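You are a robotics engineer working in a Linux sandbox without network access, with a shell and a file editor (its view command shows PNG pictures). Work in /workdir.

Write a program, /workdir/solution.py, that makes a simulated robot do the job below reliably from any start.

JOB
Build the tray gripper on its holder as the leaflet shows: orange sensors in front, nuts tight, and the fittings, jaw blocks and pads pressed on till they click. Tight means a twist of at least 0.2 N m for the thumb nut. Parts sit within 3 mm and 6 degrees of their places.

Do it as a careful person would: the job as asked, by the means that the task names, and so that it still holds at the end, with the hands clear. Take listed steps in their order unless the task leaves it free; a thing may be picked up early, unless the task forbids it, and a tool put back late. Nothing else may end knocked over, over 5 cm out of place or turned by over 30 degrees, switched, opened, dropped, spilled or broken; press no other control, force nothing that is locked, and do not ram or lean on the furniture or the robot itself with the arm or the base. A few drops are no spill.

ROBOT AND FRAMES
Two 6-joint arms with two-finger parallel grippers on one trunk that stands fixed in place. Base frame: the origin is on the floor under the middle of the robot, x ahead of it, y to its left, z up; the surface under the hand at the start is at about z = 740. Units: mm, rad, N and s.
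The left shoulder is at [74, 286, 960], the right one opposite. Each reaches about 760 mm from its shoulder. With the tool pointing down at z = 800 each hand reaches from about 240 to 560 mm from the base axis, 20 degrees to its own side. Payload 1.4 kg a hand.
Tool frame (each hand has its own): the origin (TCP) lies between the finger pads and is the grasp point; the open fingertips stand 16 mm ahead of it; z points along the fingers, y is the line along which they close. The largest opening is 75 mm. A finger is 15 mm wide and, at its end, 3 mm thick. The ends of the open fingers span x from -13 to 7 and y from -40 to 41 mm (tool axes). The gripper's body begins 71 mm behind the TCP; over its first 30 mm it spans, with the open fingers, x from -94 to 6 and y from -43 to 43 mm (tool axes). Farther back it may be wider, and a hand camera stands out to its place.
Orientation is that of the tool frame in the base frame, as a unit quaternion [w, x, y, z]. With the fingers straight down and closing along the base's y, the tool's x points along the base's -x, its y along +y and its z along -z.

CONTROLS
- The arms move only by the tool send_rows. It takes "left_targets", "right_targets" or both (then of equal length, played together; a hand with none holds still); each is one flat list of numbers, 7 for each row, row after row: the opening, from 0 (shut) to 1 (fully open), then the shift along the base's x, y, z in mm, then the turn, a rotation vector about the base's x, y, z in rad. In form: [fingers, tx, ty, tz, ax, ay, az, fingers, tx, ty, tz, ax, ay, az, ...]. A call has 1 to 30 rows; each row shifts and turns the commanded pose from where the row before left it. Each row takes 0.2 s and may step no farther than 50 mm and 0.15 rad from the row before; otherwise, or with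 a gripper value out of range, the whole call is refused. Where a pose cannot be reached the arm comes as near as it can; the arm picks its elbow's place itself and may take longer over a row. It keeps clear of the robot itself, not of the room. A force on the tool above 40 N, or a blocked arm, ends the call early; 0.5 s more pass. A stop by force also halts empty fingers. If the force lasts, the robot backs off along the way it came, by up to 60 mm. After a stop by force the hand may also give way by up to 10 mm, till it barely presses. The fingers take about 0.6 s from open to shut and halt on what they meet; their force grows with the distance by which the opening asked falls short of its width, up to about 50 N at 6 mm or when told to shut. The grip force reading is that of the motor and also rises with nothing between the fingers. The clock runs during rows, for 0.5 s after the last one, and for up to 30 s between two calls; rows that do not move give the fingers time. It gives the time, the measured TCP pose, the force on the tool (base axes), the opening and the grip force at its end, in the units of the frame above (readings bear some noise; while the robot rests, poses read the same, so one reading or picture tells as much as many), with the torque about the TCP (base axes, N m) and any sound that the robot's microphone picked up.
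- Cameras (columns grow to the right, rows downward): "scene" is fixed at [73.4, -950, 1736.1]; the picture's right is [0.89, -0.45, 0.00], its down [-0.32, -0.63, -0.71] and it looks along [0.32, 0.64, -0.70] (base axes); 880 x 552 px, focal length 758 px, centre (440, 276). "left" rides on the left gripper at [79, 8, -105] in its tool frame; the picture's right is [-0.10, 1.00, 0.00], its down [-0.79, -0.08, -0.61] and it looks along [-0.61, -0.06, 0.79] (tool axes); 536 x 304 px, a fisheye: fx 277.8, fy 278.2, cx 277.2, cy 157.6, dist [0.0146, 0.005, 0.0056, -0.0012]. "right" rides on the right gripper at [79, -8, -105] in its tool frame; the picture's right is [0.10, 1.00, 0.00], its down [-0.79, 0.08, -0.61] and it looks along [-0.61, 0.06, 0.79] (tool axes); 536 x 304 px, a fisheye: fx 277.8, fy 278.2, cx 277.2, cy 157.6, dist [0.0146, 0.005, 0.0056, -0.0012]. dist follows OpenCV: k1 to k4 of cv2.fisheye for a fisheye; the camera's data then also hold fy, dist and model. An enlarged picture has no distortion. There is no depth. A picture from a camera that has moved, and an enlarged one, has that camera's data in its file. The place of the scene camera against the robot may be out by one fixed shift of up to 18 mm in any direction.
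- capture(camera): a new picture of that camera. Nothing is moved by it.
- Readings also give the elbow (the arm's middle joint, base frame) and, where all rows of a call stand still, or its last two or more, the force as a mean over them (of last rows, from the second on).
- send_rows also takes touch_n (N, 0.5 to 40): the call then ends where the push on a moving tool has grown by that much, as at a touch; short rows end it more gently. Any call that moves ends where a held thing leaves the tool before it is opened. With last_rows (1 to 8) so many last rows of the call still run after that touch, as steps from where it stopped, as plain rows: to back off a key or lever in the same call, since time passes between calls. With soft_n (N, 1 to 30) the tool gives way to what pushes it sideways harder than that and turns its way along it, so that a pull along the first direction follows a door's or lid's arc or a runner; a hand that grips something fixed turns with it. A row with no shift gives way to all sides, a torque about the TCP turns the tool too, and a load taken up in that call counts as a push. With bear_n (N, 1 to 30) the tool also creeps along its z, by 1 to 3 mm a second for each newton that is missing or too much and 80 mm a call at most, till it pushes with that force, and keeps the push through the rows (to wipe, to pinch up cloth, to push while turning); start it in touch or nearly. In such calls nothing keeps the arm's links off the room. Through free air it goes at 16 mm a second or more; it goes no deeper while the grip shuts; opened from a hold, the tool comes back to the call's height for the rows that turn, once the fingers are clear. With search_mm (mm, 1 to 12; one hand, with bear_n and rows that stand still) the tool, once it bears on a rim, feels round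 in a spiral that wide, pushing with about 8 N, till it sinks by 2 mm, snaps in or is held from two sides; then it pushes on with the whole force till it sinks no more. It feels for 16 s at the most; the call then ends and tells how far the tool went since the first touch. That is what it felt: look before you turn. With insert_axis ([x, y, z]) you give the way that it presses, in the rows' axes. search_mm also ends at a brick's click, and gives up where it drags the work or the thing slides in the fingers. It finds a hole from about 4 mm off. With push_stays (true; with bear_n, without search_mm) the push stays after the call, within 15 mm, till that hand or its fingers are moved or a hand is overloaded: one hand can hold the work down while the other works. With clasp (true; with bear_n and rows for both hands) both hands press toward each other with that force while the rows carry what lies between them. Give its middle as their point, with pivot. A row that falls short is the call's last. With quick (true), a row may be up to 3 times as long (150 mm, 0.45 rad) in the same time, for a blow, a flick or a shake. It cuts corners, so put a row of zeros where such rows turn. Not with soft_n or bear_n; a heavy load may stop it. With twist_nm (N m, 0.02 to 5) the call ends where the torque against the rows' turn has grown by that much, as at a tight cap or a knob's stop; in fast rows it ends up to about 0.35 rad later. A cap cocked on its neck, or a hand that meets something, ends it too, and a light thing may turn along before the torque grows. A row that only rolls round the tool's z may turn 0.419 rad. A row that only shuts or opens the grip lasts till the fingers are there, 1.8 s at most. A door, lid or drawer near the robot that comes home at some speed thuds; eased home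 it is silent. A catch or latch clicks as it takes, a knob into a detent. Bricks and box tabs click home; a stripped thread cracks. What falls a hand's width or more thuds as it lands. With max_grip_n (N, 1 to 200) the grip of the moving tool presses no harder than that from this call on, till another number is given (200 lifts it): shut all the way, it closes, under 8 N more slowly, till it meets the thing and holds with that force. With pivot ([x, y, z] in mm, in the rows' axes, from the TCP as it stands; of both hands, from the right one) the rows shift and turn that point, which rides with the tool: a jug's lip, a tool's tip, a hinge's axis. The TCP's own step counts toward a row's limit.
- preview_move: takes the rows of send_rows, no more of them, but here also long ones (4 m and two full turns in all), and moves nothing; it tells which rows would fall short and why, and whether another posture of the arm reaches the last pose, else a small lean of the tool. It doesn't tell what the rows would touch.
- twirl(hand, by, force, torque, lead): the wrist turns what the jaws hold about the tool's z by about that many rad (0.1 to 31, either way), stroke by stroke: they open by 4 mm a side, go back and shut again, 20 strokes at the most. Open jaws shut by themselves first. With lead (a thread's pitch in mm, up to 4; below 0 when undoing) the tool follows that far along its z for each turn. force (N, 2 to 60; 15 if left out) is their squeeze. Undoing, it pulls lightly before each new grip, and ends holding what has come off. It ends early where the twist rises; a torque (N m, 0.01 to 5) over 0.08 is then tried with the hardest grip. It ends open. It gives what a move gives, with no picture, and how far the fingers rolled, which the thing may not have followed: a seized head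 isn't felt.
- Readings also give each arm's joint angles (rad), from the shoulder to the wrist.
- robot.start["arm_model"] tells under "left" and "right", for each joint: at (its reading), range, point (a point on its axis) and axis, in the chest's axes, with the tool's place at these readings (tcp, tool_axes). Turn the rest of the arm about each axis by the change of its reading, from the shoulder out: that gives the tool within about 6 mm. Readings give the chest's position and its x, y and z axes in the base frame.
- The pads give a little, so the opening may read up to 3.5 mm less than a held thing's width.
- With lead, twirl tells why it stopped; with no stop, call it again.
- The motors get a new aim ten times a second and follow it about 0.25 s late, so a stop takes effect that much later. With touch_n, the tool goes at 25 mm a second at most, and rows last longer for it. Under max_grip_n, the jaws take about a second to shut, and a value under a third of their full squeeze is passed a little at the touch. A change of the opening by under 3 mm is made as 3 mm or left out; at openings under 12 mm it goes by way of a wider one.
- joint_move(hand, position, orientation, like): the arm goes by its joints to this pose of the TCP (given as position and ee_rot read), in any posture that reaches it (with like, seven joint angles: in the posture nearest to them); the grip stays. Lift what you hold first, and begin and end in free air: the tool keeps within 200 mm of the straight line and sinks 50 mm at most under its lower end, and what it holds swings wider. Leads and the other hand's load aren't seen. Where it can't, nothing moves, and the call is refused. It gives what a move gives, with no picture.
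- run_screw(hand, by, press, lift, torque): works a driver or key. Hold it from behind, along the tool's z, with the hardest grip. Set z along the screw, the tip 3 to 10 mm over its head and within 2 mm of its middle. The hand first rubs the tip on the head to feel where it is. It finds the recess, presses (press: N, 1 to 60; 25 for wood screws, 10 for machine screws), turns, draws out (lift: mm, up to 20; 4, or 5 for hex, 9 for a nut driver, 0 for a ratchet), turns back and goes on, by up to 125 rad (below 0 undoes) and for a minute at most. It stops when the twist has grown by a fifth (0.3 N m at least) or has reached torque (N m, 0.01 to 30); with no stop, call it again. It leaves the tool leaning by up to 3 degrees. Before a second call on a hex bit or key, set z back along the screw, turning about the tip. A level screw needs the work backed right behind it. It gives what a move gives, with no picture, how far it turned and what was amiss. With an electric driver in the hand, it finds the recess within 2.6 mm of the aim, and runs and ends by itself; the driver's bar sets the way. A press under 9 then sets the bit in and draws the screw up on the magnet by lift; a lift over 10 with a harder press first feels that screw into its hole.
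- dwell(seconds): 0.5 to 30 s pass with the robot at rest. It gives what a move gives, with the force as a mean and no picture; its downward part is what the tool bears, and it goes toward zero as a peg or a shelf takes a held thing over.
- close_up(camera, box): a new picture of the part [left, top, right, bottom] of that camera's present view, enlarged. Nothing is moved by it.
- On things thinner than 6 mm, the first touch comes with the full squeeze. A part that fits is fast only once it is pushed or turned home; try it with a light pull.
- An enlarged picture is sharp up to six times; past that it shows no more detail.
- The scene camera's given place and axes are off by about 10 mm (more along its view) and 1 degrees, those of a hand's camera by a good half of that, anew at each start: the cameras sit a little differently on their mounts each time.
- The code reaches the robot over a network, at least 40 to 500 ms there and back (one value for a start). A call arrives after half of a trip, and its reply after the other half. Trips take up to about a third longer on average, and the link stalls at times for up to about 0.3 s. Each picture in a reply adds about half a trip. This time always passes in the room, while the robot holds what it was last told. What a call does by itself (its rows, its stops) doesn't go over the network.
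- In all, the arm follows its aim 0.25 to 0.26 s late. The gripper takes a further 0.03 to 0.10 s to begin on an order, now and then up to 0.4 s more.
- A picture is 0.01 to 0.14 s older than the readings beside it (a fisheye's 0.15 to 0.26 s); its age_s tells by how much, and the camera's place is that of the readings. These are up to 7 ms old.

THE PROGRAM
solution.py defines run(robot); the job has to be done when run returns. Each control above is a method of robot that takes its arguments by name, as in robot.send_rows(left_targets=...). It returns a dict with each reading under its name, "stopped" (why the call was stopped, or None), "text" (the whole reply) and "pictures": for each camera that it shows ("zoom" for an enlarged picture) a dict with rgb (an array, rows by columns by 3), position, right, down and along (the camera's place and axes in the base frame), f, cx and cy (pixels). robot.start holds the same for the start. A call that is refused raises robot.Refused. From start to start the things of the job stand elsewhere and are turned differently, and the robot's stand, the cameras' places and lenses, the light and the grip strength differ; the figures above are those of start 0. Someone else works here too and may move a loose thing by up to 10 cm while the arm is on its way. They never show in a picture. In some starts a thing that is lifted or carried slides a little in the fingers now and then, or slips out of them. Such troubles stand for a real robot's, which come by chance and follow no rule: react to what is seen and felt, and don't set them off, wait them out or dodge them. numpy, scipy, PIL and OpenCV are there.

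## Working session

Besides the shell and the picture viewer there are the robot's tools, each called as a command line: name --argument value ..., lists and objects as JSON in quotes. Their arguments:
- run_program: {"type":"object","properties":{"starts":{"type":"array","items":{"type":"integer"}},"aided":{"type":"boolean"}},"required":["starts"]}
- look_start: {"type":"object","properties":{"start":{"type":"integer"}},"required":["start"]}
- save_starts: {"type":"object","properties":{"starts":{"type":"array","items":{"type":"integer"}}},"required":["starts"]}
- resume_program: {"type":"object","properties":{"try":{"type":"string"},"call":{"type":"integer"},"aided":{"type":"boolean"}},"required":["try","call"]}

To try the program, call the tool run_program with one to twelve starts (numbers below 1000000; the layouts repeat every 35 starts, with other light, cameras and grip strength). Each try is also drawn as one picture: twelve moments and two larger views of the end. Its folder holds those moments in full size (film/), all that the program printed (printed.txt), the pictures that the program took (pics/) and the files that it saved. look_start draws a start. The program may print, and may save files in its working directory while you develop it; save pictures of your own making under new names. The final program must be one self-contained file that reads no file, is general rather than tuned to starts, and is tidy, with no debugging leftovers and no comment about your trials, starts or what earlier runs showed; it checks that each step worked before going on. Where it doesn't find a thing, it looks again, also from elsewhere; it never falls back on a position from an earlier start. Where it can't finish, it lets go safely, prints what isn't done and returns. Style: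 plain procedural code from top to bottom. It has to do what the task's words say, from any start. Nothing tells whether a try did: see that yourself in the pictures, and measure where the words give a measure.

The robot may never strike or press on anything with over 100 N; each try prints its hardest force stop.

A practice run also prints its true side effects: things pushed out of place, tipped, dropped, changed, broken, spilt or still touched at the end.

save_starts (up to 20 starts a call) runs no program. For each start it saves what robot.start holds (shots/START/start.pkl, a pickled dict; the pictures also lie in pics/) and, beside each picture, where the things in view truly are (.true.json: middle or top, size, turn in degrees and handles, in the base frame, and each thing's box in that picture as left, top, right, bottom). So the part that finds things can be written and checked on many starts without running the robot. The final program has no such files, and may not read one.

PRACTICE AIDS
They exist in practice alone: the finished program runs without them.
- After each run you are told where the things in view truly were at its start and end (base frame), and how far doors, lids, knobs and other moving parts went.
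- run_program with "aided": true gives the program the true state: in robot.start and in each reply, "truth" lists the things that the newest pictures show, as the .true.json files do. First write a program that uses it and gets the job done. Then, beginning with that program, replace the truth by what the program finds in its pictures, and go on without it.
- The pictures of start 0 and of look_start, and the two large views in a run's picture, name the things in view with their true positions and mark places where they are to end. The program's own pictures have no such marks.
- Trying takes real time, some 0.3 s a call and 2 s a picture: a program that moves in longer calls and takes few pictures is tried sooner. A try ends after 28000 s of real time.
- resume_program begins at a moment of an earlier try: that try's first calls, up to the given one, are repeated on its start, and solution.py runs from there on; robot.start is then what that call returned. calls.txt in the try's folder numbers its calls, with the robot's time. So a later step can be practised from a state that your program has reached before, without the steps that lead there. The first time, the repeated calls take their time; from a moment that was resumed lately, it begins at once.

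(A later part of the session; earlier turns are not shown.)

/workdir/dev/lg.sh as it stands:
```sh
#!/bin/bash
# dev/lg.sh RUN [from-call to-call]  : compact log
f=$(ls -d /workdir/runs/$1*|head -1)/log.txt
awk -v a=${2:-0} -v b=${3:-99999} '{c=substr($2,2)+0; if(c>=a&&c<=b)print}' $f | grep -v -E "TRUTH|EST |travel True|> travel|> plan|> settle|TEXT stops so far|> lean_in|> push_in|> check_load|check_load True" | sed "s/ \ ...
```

View /workdir/tmp/a.png

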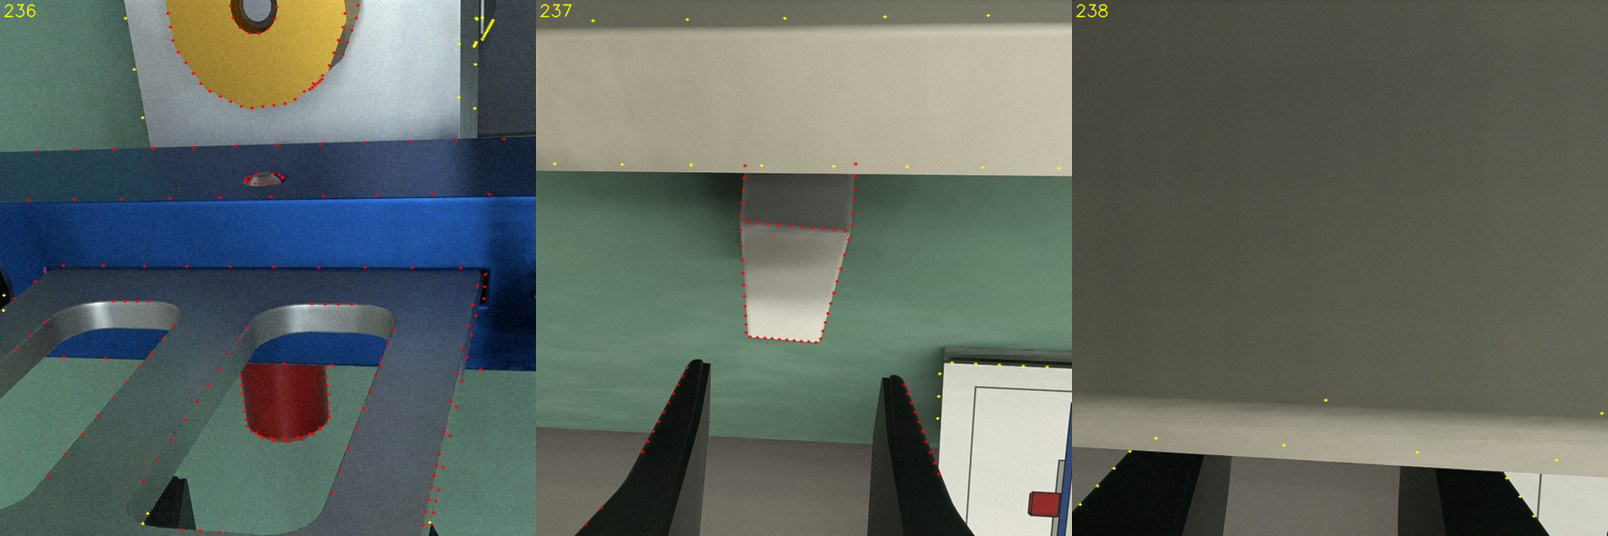

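```bash
cd /workdir; W=260 dev/lg.sh 024_start19 773 792 | grep -v " fit " | head -50; grep -n "hardest press" runs/02[0-4]*/log.txt | awk -F: '!s[$1]++' | cut -c1-330
```

```text
c773 PIC 221 r zoom f961
c773 < look_at_seat True [-0. -0.1 0.3] yaw-30.0 tilt1.2
c773 < find_on_seat True [-0. -0.1 0.3] yaw-0.0 tilt1.2
c773 < install True 
c773 > make_fast pin pin
c773 < make_fast True 
c773 < fit_part True 
c773 SNAP call 772
c773 > fit_part pin
c773 > next_leg pin arr
c773 < next_leg tuple [534. -232. 763.] cost14.0 right w14 sl0 sk0,0 t-1s0>t0s0 [382.3 67.2 747. ] yaw-40.0 tilt90.0
c773 > take pin leg
c774 r n16 o24 [57.9 -278.3 -66.2] -> t1246.4 [536.9, -240.5, 821.2] F [1.0, -0.3, 0.4] gap 23.8 0.0 
c775 PIC 222 r zoom f983
c776 r n6 o24 [-0.2 0.3 -41.3] -> t1248.5 [536.4, -240.1, 781.6] F [0.7, 0.5, 0.4] gap 23.8 0.1 
c777 PIC 223 r zoom f996
c778 r n2 o24 [0.5 -0.1 -3.8] -> t1249.7 [538.0, -240.8, 776.8] F [-1.3, 0.3, -0.5] gap 23.8 0.0 
c779 r n2 o24 [-0.4 0.5 1.3] -> t1250.7 [536.6, -240.0, 776.7] F [1.3, 0.0, -0.9] gap 23.8 0.0 
c780 r n1 o0 [0. 0. 0.] -> t1251.7 [536.8, -239.7, 777.2] F [2.2, 0.5, -0.6] gap 12.5 56.0 
c781 r n4 o0 [0. -38.4 -1.3] -> t1253.1 [537.6, -277.9, 775.5] F [-1.9, 1.1, 0.6] gap 12.5 56.0 
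c782 PIC 224 r zoom f996
c782 < take True 
c782 > set_down right [382.3 67.2 747. ] yaw-40.0 tilt90.0
c783 r n29 o0 [-132.5 339.3 17.2] -> t1259.7 [407.7, 47.0, 800.3] F [-0.3, -4.1, 1.3] gap 12.5 55.6 {'the right forearm leant on something, up to 27 N': '', 'stops so far': '3, the hardest at 43 N'}
c783 TEXT the right forearm leant on something, up to 27 N | stops so far: 3, the hardest at 43 N
c784 r n4 o0 [-2.7 15.2 -6.5] -> t1261.1 [404.9, 48.2, 800.0] F [-0.4, -8.5, 2.7] gap 12.5 56.2 {'the right forearm leant on something, up to 46 N': '', 'hardest press of base, trunk or arm so far': '46 N', 'stops so far': '3, the hardest at 43 N'}
c784 TEXT the right forearm leant on something, up to 46 N | hardest press of base, trunk or arm so far: 46 N | stops so far: 3, the hardest at 43 N
c784 < travel False 
c785 r n4 o0 [0.2 14.3 -16.2] -> t1262.0 [407.0, 41.0, 803.8] F [1.6, -1.0, 1.5] gap 12.5 56.0 row 2: the arm was blocked (forearm on something outside) [reset] {'the right forearm leant on something, up to 47 N': '', 'hardest press of base, trunk or arm so fa
c785 TEXT the right forearm leant on something, up to 47 N | hardest press of base, trunk or arm so far: 47 N | stops so far: 4, the hardest at 43 N
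c786 r n5 o0 [-1.1 20.8 -19.3] -> t1263.6 [409.3, 49.6, 796.3] F [-1.3, -6.7, 3.6] gap 12.5 56.2 {'the right forearm leant on something, up to 45 N': '', 'hardest press of base, trunk or arm so far': '47 N', 'stops so far': '4, the hardest at 43 N'}
c786 TEXT the right forearm leant on something, up to 45 N | hardest press of base, trunk or arm so far: 47 N | stops so far: 4, the hardest at 43 N
c786 < travel False 
c786 < set_down False 
c786 > put_away right
c786 > set_down right [405.8 -377.8 747. ] yaw60.0 tilt90.0
c787 r n27 o0 [16.2 -393.4 -9.3] -> t1269.7 [419.2, -325.1, 772.1] F [-0.1, -0.9, 0.3] gap 12.5 56.0 {'the right forearm leant on something, up to 45 N': '', 'hardest press of base, trunk or arm so far': '47 N', 'stops so far': '4, the hardest at 43 N'}
c787 TEXT the right forearm leant on something, up to 45 N | hardest press of base, trunk or arm so far: 47 N | stops so far: 4, the hardest at 43 N
c788 r n4 o0 [6.3 -19.6 14.9] -> t1271.1 [425.0, -343.6, 785.4] F [-1.1, -0.5, -0.9] gap 12.5 56.1 {'hardest press of base, trunk or arm so far': '47 N', 'stops so far': '4, the hardest at 43 N'}
c788 TEXT hardest press of base, trunk or arm so far: 47 N | stops so far: 4, the hardest at 43 N
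c789 PIC 225 r zoom f990
c790 r n3 o0 [0.2 -0.9 -24.4] -> t1272.5 [426.7, -344.7, 761.6] F [0.1, -0.1, 0.2] gap 12.5 56.0 {'hardest press of base, trunk or arm so far': '47 N', 'stops so far': '4, the hardest at 43 N'}
c790 TEXT hardest press of base, trunk or arm so far: 47 N | stops so far: 4, the hardest at 43 N
c791 r n4 o0 [0. 0. -9.] {'touch_n': 4} -> t1274.1 [426.3, -345.1, 756.1] F [-0.4, 0.3, 0.9] gap 12.5 56.1 row 4: TOUCH {'hardest press of base, trunk or arm so far': '47 N', 'stops so far': '4, the hardest at 43 N'}
c791 TEXT hardest press of base, trunk or arm so far: 47 N | stops so far: 4, the hardest at 43 N
c792 r n1 o24 [0. 0. 0.] -> t1275.0 [426.4, -345.0, 756.2] F [0.0, -0.1, 1.0] gap 23.4 0.1 {'hardest press of base, trunk or arm so far': '47 N', 'stops so far': '4, the hardest at 43 N'}
c792 TEXT hardest press of base, trunk or arm so far: 47 N | stops so far: 4, the hardest at 43 N
runs/023_start11/log.txt:2602:2248.9 c685    send_ r n3 o0 [ -0.1   1.  -27. ]  -> t1328.3 [381.1, -27.4, 780.3] F [-3.2, -1.5, 2.7] T [0.18, -0.28, 0.0] gap 15.0 56.1  {'the right forearm leant on something, up to 31 N': '', 'heard': 'pop', 'hardest press of base, trunk or arm so far': '31 N'}
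runs/024_start19/log.txt:3171:2161.9 c784     send_ r n4 o0 [-2.7 15.2 -6.5]  -> t1261.1 [404.9, 48.2, 800.0] F [-0.4, -8.5, 2.7] T [-0.16, 0.19, 0.02] gap 12.5 56.2  {'the right forearm leant on something, up to 46 N': '', 'hardest press of base, trunk or arm so far': '46 N', 'stops so far': '3, the hardest at 43 N'}
```

```bash
cd /workdir; wc -l src/*.py; ls runs | tail -30; ls dev
```

```text
   105 src/10_frames.py
   211 src/20_shapes.py
   112 src/25_parts.py
    65 src/30_arm.py
   183 src/40_filter.py
   511 src/50_vision.py
   134 src/55_fallen.py
   411 src/60_plan.py
   276 src/70_motion.py
   426 src/80_work.py
    92 src/90_run.py
  2526 total
018_start6
018_start7
018_start8
018_start9
019_start2
019_start3
020_start4
020_start5
020_start6
020_start9
021_start0
021_start1
021_start7
021_start8
022_start10
022_start12
022_start14
022_start19
023_start1
023_start11
023_start14
023_start16
023_start19
023_start5
024_start0
024_start14
024_start16
024_start19
024_start4
024_start5
KEEP
cal.py
cal2.py
col.py
dim.py
drop.py
e1.py
e2.py
e3.py
ed.py
exp1.py
exp2.py
exp_base.py
fg.py
hook.py
ik0.py
kin0.py
lay.py
leaf.py
lg.sh
m_fing.py
m_grip.py
m_holder.py
m_kin.py
m_kin2.py
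m_kin3.py
m_parts.py
mont.py
off.py
ov.py
pics.py
pk.py
sm.py
sol.py
t1.py
t2.py
t3.py
t4.py
t5.py
t6.py
t7.py
t8.py
t9.py
td.py
tf.py
tg.py
th.py
tl.py
tp.py
tq.py
tv.py
tw.py
v0.py
x.py
z.py
```

```bash
cd /workdir; cat src/00*.py src/10_frames.py src/20_shapes.py src/25_parts.py
```

```text
"""Builds the tray gripper on its holder, in the order of the leaflet.

The hand cameras find every thing by fitting its shape to the edges and colours of a picture.
One Kalman filter holds the places of all things and the errors of both arms and cameras.
A planner picks the arm and the grip for each part, and sets the part down to take it anew
where no single grip serves. Units are mm, rad, N and s; frames are 4 x 4 matrices.
"""
import cv2
import numpy as np
from scipy.spatial import ConvexHull
from scipy.spatial.transform import Rotation

TABLE = 740.0
HANDS = ("left", "right")
X, Y, Z = np.eye(3)
DEG = np.pi / 180

world = {}  # all that is known at present; filled by begin()


# ---------------------------------------------------------------------------------- frames

def length(v):
    return np.sqrt(np.sum(np.square(v), axis=-1))


def unit(v):
    return v / (length(v)[..., None] + 1e-12)


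def turn(v):
    """The rotation matrices of rotation vectors."""
    v = np.asarray(v, float)
    return cv2.Rodrigues(v)[0] if v.ndim == 1 else Rotation.from_rotvec(v).as_matrix()


def turn_vector(R):
    return Rotation.from_matrix(R).as_rotvec()


def frame(R=np.eye(3), p=(0, 0, 0)):
    R, p = np.asarray(R, float), np.asarray(p, float)
    T = np.zeros(np.broadcast_shapes(R.shape[:-2], p.shape[:-1]) + (4, 4))
    T[..., :3, :3], T[..., :3, 3], T[..., 3, 3] = R, p, 1
    return T


def shift(p):
    return frame(p=p)


def about(axis, angle):
    return frame(turn(np.multiply.outer(angle, axis)))


def inverse(T):
    R = np.swapaxes(T[..., :3, :3], -1, -2)
    return frame(R, -(R @ T[..., :3, 3:])[..., 0])


def apply(T, points):
    points = np.asarray(points, float)
    origin = T[..., :3, 3] if points.ndim == 1 else T[..., None, :3, 3]
    return points @ np.swapaxes(T[..., :3, :3], -1, -2) + origin


def twist(x):
    """The frame of a small shift and turn, given as six numbers."""
    return frame(turn(x[..., 3:]), x[..., :3])


def untwist(T):
    return np.concatenate([T[..., :3, 3], turn_vector(T[..., :3, :3])], axis=-1)


def adjoint(T):
    """Carries twists from the frame T to the frame that T is given in."""
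    R, A = T[:3, :3], np.zeros((6, 6))
    A[:3, :3], A[3:, 3:], A[:3, 3:] = R, R, np.cross(T[:3, 3], R.T).T
    return A


def spread(point, along, around):
    """The covariance of a frame that may shift, and turn (in degrees) about one of its points."""
    A = adjoint(shift(point))
    sigma = np.r_[np.broadcast_to(along, 3), np.broadcast_to(around, 3) * DEG]
    return A @ np.diag(sigma ** 2) @ A.T


def between(start, end, count):
    """That many frames on the straight way from start to end."""
    shares = np.arange(1., count + 1)[:, None] / count
    spin = turn_vector(end[:3, :3] @ start[:3, :3].T)
    return frame(turn(shares * spin) @ start[:3, :3], start[:3, 3] + shares * (end[:3, 3] - start[:3, 3]))


def angle_between(T, U):
    return length(turn_vector(np.swapaxes(T[..., :3, :3], -1, -2) @ U[..., :3, :3]))


def square_frame(R, p):
    u, _, vt = np.linalg.svd(R)
    return frame(u @ vt, p)


# ---------------------------------------------------------------------------------- shapes
# A piece of a shape has convex solids (corner points), edges (point, direction and the normals
# of the two faces), rods (foot, top and radius; their outline depends on the view) and patches
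# (point, normal and colour). Bare metal mirrors the table, so it has a colour only on top.

GREEN, GREY, DARK, LIGHT, BLUE, YELLOW, ORANGE, RED, METAL, PLAIN = range(10)


def solid(corners):
    return {"solids": [np.array(corners, float)]}


def edge(a, b, normal, other=None):
    a, b = np.array(a, float), np.array(b, float)
    count = int(max(2, min(length(b - a) / 1.5, 10), length(b - a) / 7))
    faces = [*unit(b - a), *normal, *(normal if other is None else other)]
    return {"edges": [[*(a + (b - a) * (i + .5) / count), *faces] for i in range(count)]}


def ring(centre, radius, normal=Z, colour=None, rim=False):
    """A circle on a face: a hole, a disc, or with rim the end of a rod."""
    u = unit(np.cross(normal, Y if abs(normal[0]) > .9 else X))
    angles = (np.arange(20 if radius > 6 else 14) + .5) * 2 * np.pi / (20 if radius > 6 else 14)
    outs = np.outer(np.cos(angles), u) + np.outer(np.sin(angles), np.cross(normal, u))
    edges = [[*(centre + radius * o), *np.cross(normal, o), *normal, *(o if rim else normal)] for o in outs]
    patches = [[*(centre + .45 * radius * o), *normal, colour] for o in outs[::4] if colour is not None]
    return {"edges": edges, "patches": patches, "discs": [[*centre, radius]] if not rim else []}


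def box(low, high, colour=PLAIN, edges=True):
    ends, piece = np.array([low, high], float), {"edges": [], "patches": []}
    size = ends[1] - ends[0]
    gap = max(3, np.sqrt(size @ np.roll(size, 1) / 70))
    for a in range(3):
        b, c = (a + 1) % 3, (a + 2) % 3
        grid = [ends[0, k] + size[k] * (np.arange(n) + .5) / n for k in (b, c) for n in [max(1, round(size[k] / gap))]]
        for i in (0, 1):
            normal = np.eye(3)[a] * (2 * i - 1)
            piece["patches"] += [[*np.roll([ends[i, a], u, v], a), *normal, colour] for u in grid[0] for v in grid[1]]
            for j in (0, 1) if edges else ():
                p, q = (np.roll([ends[i, a], ends[j, b], ends[k, c]], a) for k in (0, 1))
                piece["edges"] += edge(p, q, normal, np.eye(3)[b] * (2 * j - 1))["edges"]
    return {**piece, **solid([[x, y, z] for x in ends[:, 0] for y in ends[:, 1] for z in ends[:, 2]])}


def rod(foot, radius, height, colour, rims=(0, 1), sides=16):
    """An upright cylinder; with six sides a hexagon, which shows no outline."""
    foot = np.array(foot, float)
    outs = about(Z, np.arange(sides) * 2 * np.pi / sides)[:, :3, 0]
    levels = max(1, round(height / 4))
    piece = solid([foot + radius * o + h * Z for o in outs for h in (0, height)])
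    piece["patches"] = [[*(foot + radius * o + (i + .5) / levels * height * Z), *o, colour]
                        for o in outs[::2 if sides > 12 and colour != METAL else 1] for i in range(levels)]
    piece["edges"] = [e for i in rims for e in ring(foot + i * height * Z, radius, (2 * i - 1) * Z, rim=True)["edges"]]
    piece["rods"] = [[*foot, *(foot + height * Z), radius]] if sides > 6 and height > 2 else []
    return piece


def stem(radius, height, tip=1.2):
    """A bare pin with a chamfered tip at the origin."""
    return [rod((0, 0, tip), radius, height - tip, METAL, (0,)), rod((0, 0, 0), radius - 1.2, tip, PLAIN, (), 6)]


def face(centre, inner, outer, normal, colour):
    """Colour patches on a flat ring."""
    outs = about(Z, np.arange(8) * np.pi / 4)[:, :3, 0]
    return {"patches": [[*(centre + (inner + (outer - inner) * k) * o), *normal, colour] for o in outs for k in (.3, .7)]}


def moved(piece, T):
    R, out = T[:3, :3], {"solids": [apply(T, corners) for corners in piece.get("solids", [])]}
    for key, places, directions in (("edges", [0], [3, 6, 9]), ("patches", [0], [3]), ("rods", [0, 3], []), ("discs", [0], [])):
        rows = np.array(piece.get(key, []), float)
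        for i in places + directions if len(rows) else []:
            rows[:, i:i + 3] = rows[:, i:i + 3] @ R.T + (T[:3, 3] if i in places else 0)
        out[key] = list(rows)
    return out


def planes_of(corners):
    planes = ConvexHull(corners).equations
    return planes[np.unique(planes.round(3) + 0., axis=0, return_index=True)[1]]


def shape(*pieces):
    """Joins pieces to one shape, ready for use."""
    out = {"solids": [s for piece in pieces for s in piece.get("solids", [])]}
    for key, width in (("edges", 12), ("patches", 7), ("rods", 7), ("discs", 4)):
        out[key] = np.array([row for piece in pieces for row in piece.get(key, [])], float).reshape(-1, width)
    out["planes"] = [planes_of(corners) for corners in out["solids"]]
    points, keep = out["patches"][:, :3], np.ones(len(out["patches"]), bool)
    for disc in out["discs"]:
        distance = length(points - disc[:3])
        keep &= (distance > disc[3] + .5) | np.isclose(distance, .45 * disc[3])
    for planes in out["planes"]:
        keep &= depth_outside(planes, points + .5 * out["patches"][:, 3:6]) > 0
    out["patches"] = out["patches"][keep]
    out["corners"], out["boxes"] = np.vstack(out["solids"]), [(c.min(0), c.max(0)) for c in out["solids"]]
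    out["low"], out["high"] = out["corners"].min(0), out["corners"].max(0)
    out["middle"], out["radius"] = (out["low"] + out["high"]) / 2, length(out["high"] - out["low"]) / 2
    return out


def depth_outside(planes, points):
    return (points @ planes[:, :3].T + planes[:, 3]).max(-1)


def both(make):
    return [piece for side in (-1, 1) for piece in make(side)]


def tabs(axis, reach):
    """The two low tabs by which a fixture is screwed to the table."""
    ends = np.array([[reach, -13, 0], [reach + 23, 13, 6]])[:, [axis, 1 - axis, 2]]
    return [moved(box(*ends, edges=False), about(Z, angle)) for angle in (0, np.pi)]


def plate_shape():
    """A plate with two windows, which leave three bars between its ends."""
    outline = [(-30, 0), (30, 0), (32, 2), (32, 68), (30, 110), (-30, 110), (-32, 68), (-32, 2)]
    pieces = [box((left, -2, low), (right, 2, high), METAL, edges=False) for left, right, low, high in (
        (-32, 32, 0, 32), (-32, 32, 84.4, 110), (-32, -23.2, 31, 85.4), (-4.95, 4.95, 31, 85.4), (23.2, 32, 31, 85.4))]
    for side in (-1, 1):
        y, normal = 2 * side, side * Y
        pieces.append(ring(np.r_[0, y, 10], 2.75, normal))
        for (a, b), (c, d), other in zip(outline[::2], outline[1::2], (-Z, X, Z, -X)):
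            pieces.append(edge((a, y, b), (c, y, d), normal, other))
        for s in (-1, 1):
            pieces += [edge((s * x, y, 38), (s * x, y, 79), normal) for x in (4.95, 23.2)]
            pieces += [edge((s * 32, y, z), (s * 32, y, z + 20), normal, s * X) for z in (68, 88)]
            pieces += [edge((s * 10.5, y, z), (s * 17.5, y, z), normal) for z in (32.1, 84.3)]
    return shape(*pieces)


def nut_shape():
    corners = about(Z, (np.arange(12) + .5) * np.pi / 6)[:, :3, 0] * 13
    pieces = [solid([c + z * Z for c in corners for z in (4.9, 15)]), rod((0, 0, 0), 8, 4.9, YELLOW, (0,)),
              ring(15 * Z, 3.3), ring(0 * Z, 3.3, -Z), face(15 * Z, 4, 12.5, Z, YELLOW), face(4.9 * Z, 8, 12.5, -Z, YELLOW),
              {"rods": [[0, 0, 4.9, 0, 0, 15, 12.85]]}]
    for a, b in zip(corners, np.roll(corners, 1, axis=0)):
        out = unit(a + b)
        pieces += [edge(a + z * Z, b + z * Z, normal, out) for z, normal in ((4.9, -Z), (15, Z))]
        pieces.append({"patches": [[*((a + b) / 2 + 10 * Z), *out, YELLOW]]})
    return shape(*pieces)


SHAPES = {
    "holder": shape(
        box((-54.6, -79.7, .6), (54.6, 79.7, 7.4), GREY), box((-27, -55, 7.4), (27, 55, 40), METAL),
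        {"patches": [[-27, y, z, -1, 0, 0, YELLOW] for y in range(-36, 37, 6) for z in (18, 30)]},
        *both(lambda s: [rod((0, 42 * s, 40), 2.9, 54.3, PLAIN, (0,)), ring(np.r_[0, 42 * s, 95.5], 2),
                         ring(np.r_[15, 13 * s, 40], 4.3, Z, DARK)])),
    "rack": shape(box((-44, -96, 0), (44, 96, 18), LIGHT), *tabs(1, 96),
                  *both(lambda s: [ring(np.r_[24 * s, y, 18], 4.4) for y in (-72, -24, 24, 72)])),
    "stand": shape(box((-43, -41, 0), (43, 41, 24), LIGHT), *tabs(0, 43)),
    "block": shape(box((-11, -30, 0), (11, 30, 34), LIGHT), *tabs(0, 11)),
    "leaflet": shape(
        solid([(x, y, z) for y in (-210, 210) for x, z in ((0, 0), (0, 5), (149, 262), (260, 0))]),
        edge((0, -210, 5), (0, 210, 5), (-.87, 0, .5)),
        *both(lambda s: [edge((0, 210 * s, 5), (58, 210 * s, 105), (-.87, 0, .5))]),
        {"patches": [[.577 * z - 4, y, z, -.87, 0, .5, LIGHT] for y in range(-195, 196, 26) for z in (11, 40)]
         + [[-10, y, 0, *Z, GREEN] for y in range(-195, 196, 18)]
         + [[x, y, 0, *Z, GREEN] for y in (-224, 224) for x in range(0, 30, 6)]}),
    "dowel": shape(rod((0, 0, 1.35), 4, 27.9, METAL), rod((0, 0, 0), 2.7, 30.6, PLAIN, (), 6),
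                   ring(30.6 * Z, 2.7, Z, METAL), ring(0 * Z, 2.7, -Z, METAL)),
    "adapter": shape(box((-26, -55, 0), (26, 55, 10), DARK),
                     *both(lambda s: [ring(np.r_[x, y * s, z], r, normal) for x, y, r in ((0, 42, 3.44), (15, 13, 4.3))
                                      for z, normal in ((10, Z), (0, -Z))])),
    "head": shape(box((-26, -90, 0), (26, 90, 32), METAL),
                  *both(lambda s: [ring(np.r_[0, 42 * s, 32], 3.35, Z, DARK), ring(np.r_[-6, 14 * s, 32], 4.12),
                                   ring(np.r_[0, 42 * s, 0], 3.35, -Z, DARK), ring(np.r_[15, 13 * s, 0], 4.3, -Z)]),
                  *both(lambda s: both(lambda t: [rod((15 * t, 75 * s, 32), 2.9, 8, PLAIN, (0,), 8),
                                                  ring(np.r_[15 * t, 75 * s, 41], 1.85)]))),
    "nut": nut_shape(),
    "fitting": shape(*stem(4, 12), rod((0, 0, 12), 8.5, 9, PLAIN, (), 6),
                     rod((0, 0, 21), 6.9, 10.2, METAL, ()), rod((0, 0, 31.2), 7.45, 2.6, BLUE),
                     ring(34.3 * Z, 3.9, Z, DARK), face(34.3 * Z, 4.2, 7, Z, BLUE)),
    "jaw": shape(box((-58, -12, 0), (58, 12, 32), BLUE),
                 *both(lambda s: [ring(np.r_[47 * s, 0, 32], 4.35), ring(np.r_[0, 12 * s, 22], 2.75, s * Y),
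                                  ring(np.r_[15 * s, 0, 0], 3.2, -Z),
                                  edge((-32.6, 2.53 * s, 32), (32.6, 2.53 * s, 32), Z),
                                  edge((32.6 * s, -2.5, 32), (32.6 * s, 2.5, 32), Z)])),
    "buffer": shape(*stem(4, 13), rod((0, 0, 13), 8, 1.5, PLAIN, ()), rod((0, 0, 14.5), 8, 16, DARK),
                    rod((0, 0, 30.5), 5.5, 2.5, DARK, (1,), 6), face(33 * Z, 0, 5.5, Z, DARK)),
    "sensor": shape(*stem(4, 13), rod((0, 0, 13), 8.1, 4, PLAIN, (), 6),
                    rod((0, 0, 17), 6.4, 29.2, ORANGE), ring(47.1 * Z, 5.3), ring(47.3 * Z, 3.96, Z, DARK)),
    "plate": plate_shape(),
    "pin": shape(*stem(2.5, 25.4, 1.6), rod((0, 0, 25.4), 7, 14.1, RED), rod((0, 0, 39.5), 5.5, 1.5, RED, (1,), 6),
                 face(41 * Z, 0, 5.5, Z, RED), face(25 * Z, 3, 7, -Z, RED)),
    "pad": shape(box((-37, -8, 0), (37, 8, 18.6), LIGHT),
                 *both(lambda s: [edge((32.5 * s, -2.4, 0), (32.5 * s, 2.4, 0), -Z)]
                       + both(lambda t: [edge((0, 2.4 * s, 0), (32.5 * t, 2.4 * s, 0), -Z)]))),
}
SHELF = shape(box((-120, -430, 700), (178, 430, 865)))

# A finger, level by level: z, the x of its back edge and its thickness. Its front is at x = 6.
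FINGER = np.array([(16, -6, 2.4), (13, -10, 2.8), (-15, -32, 8.6), (-36, -57, 17), (-48, -97, 21.5), (-64, -97, 23.5)])


def hand_shape(gap):
    """The gripper in the tool frame, with the finger edges that its own camera sees."""
    pieces = [box((-98, -46, -88), (7, 46, -63), edges=False), rod((-44, 0, -200), 32, 112, PLAIN, ())]
    for side in (-1, 1):
        corners = np.array([[[x, side * (gap / 2 + y), z] for x in (back, 6) for y in (0, thick)] for z, back, thick in FINGER])
        pieces += [solid(corners[i:j].reshape(-1, 3)) for i, j in ((0, 3), (2, 4), (3, 6))]
        lines = [((6, 2.74, 13), (6, 6.3, -8)), ((6, 8.6, -16), (6, 20.5, -45))]
        lines += [((-3, 0, 16), (3, 0, 16)), ((-10, 0, 13), (-31, 0, -15))] if gap > 40 else []
        pieces += [edge(*((x, side * (gap / 2 + y), z) for x, y, z in line), (.7, 0, -.7)) for line in lines]
    return shape(*pieces)


# ---------------------------------------------------------------------------------- parts
# Every part goes in along its own -z. Per kind: how it can rest on the table, the colour that
# gives it away, its mass in kg, how many equal sides it has about z, how far it slides home,
# and where it is pinched: (point, closing axis, width, half sizes of the pinched face, cost).

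def tipped(*degrees):
    return [about(Y, angle * DEG) for angle in degrees]


def rolled(*degrees):
    return [about(X, angle * DEG) for angle in degrees]


def level_pin(centre, side):
    """The frame of a lock pin whose knob starts at centre and points to that side."""
    return shift(centre) @ about(X, -side * np.pi / 2) @ shift(-25 * Z)


def end_to_end(size, half):
    return (0, 0, size / 2), Z, size, (half, half, 0), 6


ROUND = 24
KINDS = {
    "holder": dict(rests=tipped(0), colour=YELLOW),
    "rack": dict(rests=tipped(0), colour=ORANGE),
    "block": dict(rests=tipped(0), colour=RED),
    "leaflet": dict(rests=tipped(0), colour=LIGHT),
    "stand": dict(rests=tipped(0), colour=LIGHT),
    "head": dict(rests=tipped(0, 90, -90, 180) + rolled(90), colour=LIGHT, mass=.7, sides=1, travel=45.5,
                 pinches=[((0, y, 20), X, 52, (0, 40, 11), abs(y) / 12) for y in (0, -45, 45)]
                 + [((0, y, 16), Z, 32, (24, 14, 0), 3) for y in (-52, 52)]),
    "adapter": dict(rests=tipped(0), colour=DARK, mass=.15, sides=1, travel=55.5,
                    pinches=[((0, y, 6), X, 52, (0, 25, 4), abs(y) / 20) for y in (0, -30, 30)]
                    + [((0, y, 4), X, 52, (0, 8, 4), 4) for y in (0, -46, 46)] + [((0, y, 5), Z, 10, (20, 7, 0), 6) for y in (-47, 47)]),
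    "jaw": dict(rests=rolled(0, 90) + tipped(90), colour=BLUE, mass=.15, sides=2, travel=9, resists=4,
                pinches=[((x, 0, z), Y, 24, (14, 0, 12), abs(x) / 15) for x, z in ((0, 20), (-44, 16), (44, 16))]
                + [((x, 0, 16), Z, 32, (12, 11, 0), 1 + abs(x) / 15) for x in (0, -46, 46)]),
    "nut": dict(rests=tipped(0, 180, 90, 46), colour=YELLOW, mass=.03, sides=12, travel=13.5, resists=6, thread=6, play=(1, 1, 8),
                pinches=[((0, 0, 10), Y, 25.1, (3, 0, 5), 0), end_to_end(15, 7)]),
    "pad": dict(rests=rolled(0, 90) + tipped(90), colour=LIGHT, mass=.02, sides=2, travel=10, resists=4,
                pinches=[((x, 0, 11), Y, 16, (12, 0, 7), abs(x) / 10) for x in (0, -24, 24)]
                + [((x, 0, 9.4), Z, 18.6, (12, 7, 0), 2) for x in (0, -24, 24)]),
    "buffer": dict(rests=tipped(0, 90, 75, 180), colour=DARK, mass=.01, sides=ROUND, travel=13,
                   pinches=[((0, 0, 22.5), Y, 16, (0, 0, 7), 0), ((0, 0, 6), Y, 8, (0, 0, 5), 8), end_to_end(33, 2.5)]),
    "sensor": dict(rests=tipped(92, 76, 0, 180), colour=ORANGE, mass=.02, sides=ROUND, travel=13,
                   pinches=[((0, 0, z), Y, 13, (0, 0, 9), (z - 29) / 30) for z in (29, 37)]
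                   + [((0, 0, 6), Y, 8, (0, 0, 5), 8), end_to_end(47.3, 2.5)]),
    "fitting": dict(rests=tipped(90, 75, 0, 180), colour=BLUE, mass=.02, sides=ROUND, travel=12, resists=5,
                    pinches=[((0, 0, 28), Y, 14.9, (0, 0, 5.5), 0), ((0, 0, 6), Y, 8, (0, 0, 4.5), 8), end_to_end(34.3, 2.5)]),
    "pin": dict(rests=tipped(90, 80, 180), colour=RED, mass=.01, sides=ROUND, travel=25,
                pinches=[((0, 0, 33), Y, 14, (0, 0, 6.5), 0), ((0, 0, 12), Y, 5, (0, 0, 9), 8), end_to_end(41, 1.5)]),
    "plate": dict(rests=rolled(90), colour=LIGHT, mass=.07, sides=2, travel=20, play=(1.6, .5, .4),
                  pinches=[((x, 0, 97), Y, 4, (14, 0, 11), abs(x) / 20) for x in (0, -18, 18)]
                  + [((x, 0, z), Y, 4, (3, 0, 12), 6) for x in (-27.6, 27.6) for z in (14, 55)] + [((0, 0, 13), Y, 4, (14, 0, 11), 6)]
                  + [((0, 0, z), X, 64, (0, 2, 20), 2) for z in (25, 60, 88)]
                  + [((x, 0, z), X, width, (0, 2, 12), 3 + abs(x) / 8) for x, width in ((0, 9.9), (-27.6, 8.8), (27.6, 8.8)) for z in (50, 66)]),
    "dowel": dict(rests=tipped(0, 90), colour=GREY, mass=.01, sides=ROUND, travel=12,
                  pinches=[((0, 0, 24), Y, 8, (0, 0, 5.5), 0), end_to_end(30.6, 2.5)]),
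}

# How a part may be set down on its way, and what the risk of that costs.
LAYOVERS = {kind: list(zip(rests, prices)) for kind, rests, prices in (
    ("head", tipped(0, 90, -90) + rolled(90), (0, 3, 3, 6)), ("adapter", tipped(0), (0,)),
    ("jaw", rolled(0, 90) + tipped(90), (0, 0, 3)), ("pad", rolled(0, 90) + tipped(90), (0, 0, 5)),
    ("nut", tipped(0, 90, 102), (0, 6, 8)), ("plate", rolled(90), (6,)), ("dowel", tipped(0, 90), (1, 6)),
    ("buffer", tipped(0, 90, 110), (1, 4, 9)), ("sensor", tipped(92), (3,)),
    ("fitting", tipped(90, 110), (3, 9)), ("pin", tipped(90, 110), (2, 9)))}

# What the fixtures hold at first, in their own frames.
KIT = {
    "rack": [(kind, shift((x, y, z))) for kind, y, z in (("sensor", -24, 5), ("fitting", 24, 6)) for x in (-24, 24)],
    "stand": [("plate", shift((0, y, 4))) for y in (-22, 22)],
    "block": [("pin", level_pin((0, 30.8 * side, 23.7), side)) for side in (-1, 1)],
}
FIXTURES = ("holder", "rack", "block", "leaflet", "stand")
FILLED = {kind: shape(SHAPES[kind], *(moved(SHAPES[part], T) for part, T in KIT[kind])) for kind in KIT}

# The leaflet's steps: each part with its seat in the holder's frame (x to the back, y to the left),
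# and the kind of thing that it sits on.
STEPS = (
    [("dowel", shift((15, y, 28)), "holder") for y in (-13, 13)]
    + [("adapter", shift((0, 0, 40)), "holder"), ("head", shift((0, 0, 50)), "holder")]
    + [("nut", shift((0, y, 82)), "holder") for y in (-42, 42)]
    + [("fitting", shift((-6, y, 70)), "head") for y in (-14, 14)]
    + [("jaw", shift((0, y, 82)), "head") for y in (-75, 75)]
    + [("buffer", shift((47, y, 101)), "jaw") for y in (-75, 75)]
    + [("sensor", shift((-47, y, 101)), "jaw") for y in (-75, 75)]
    + [("plate", shift((0, y, 94)), "jaw") for y in (-75, 75)]
    + [("pin", level_pin((0, 87 * side, 104), side), "jaw") for side in (-1, 1)]
    + [("pad", shift((0, y, 194)), "plate") for y in (-75, 75)])

CLICKING = ("fitting", "jaw", "pad")
PRESSES = (15, 21, 27, 33)  # the forces by which they are pressed on, one after the other
PITCH = 1.  # of the studs' thread

# Half turns after which a part looks much the same.
FLIPS = {"head": (Z,), "adapter": (X, Y, Z), "jaw": (X,), "pad": (X,), "plate": (X,)}


def half_turn(kind, axis):
    return shift(SHAPES[kind]["middle"]) @ about(axis, np.pi) @ shift(-SHAPES[kind]["middle"])


def resting(kind, R, x=0., y=0.):
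    """The frame of a thing that lies on the table, turned by R, with its middle over x, y."""
    body = SHAPES[kind]
    middle = R[:3, :3] @ (body["middle"] * (kind not in FIXTURES))
    lowest = 0 if kind in FIXTURES else (body["corners"] @ R[2, :3]).min()
    return frame(R[:3, :3], (x - middle[0], y - middle[1], TABLE - lowest))

cat: 'src/00*.py': No such file or directory
```

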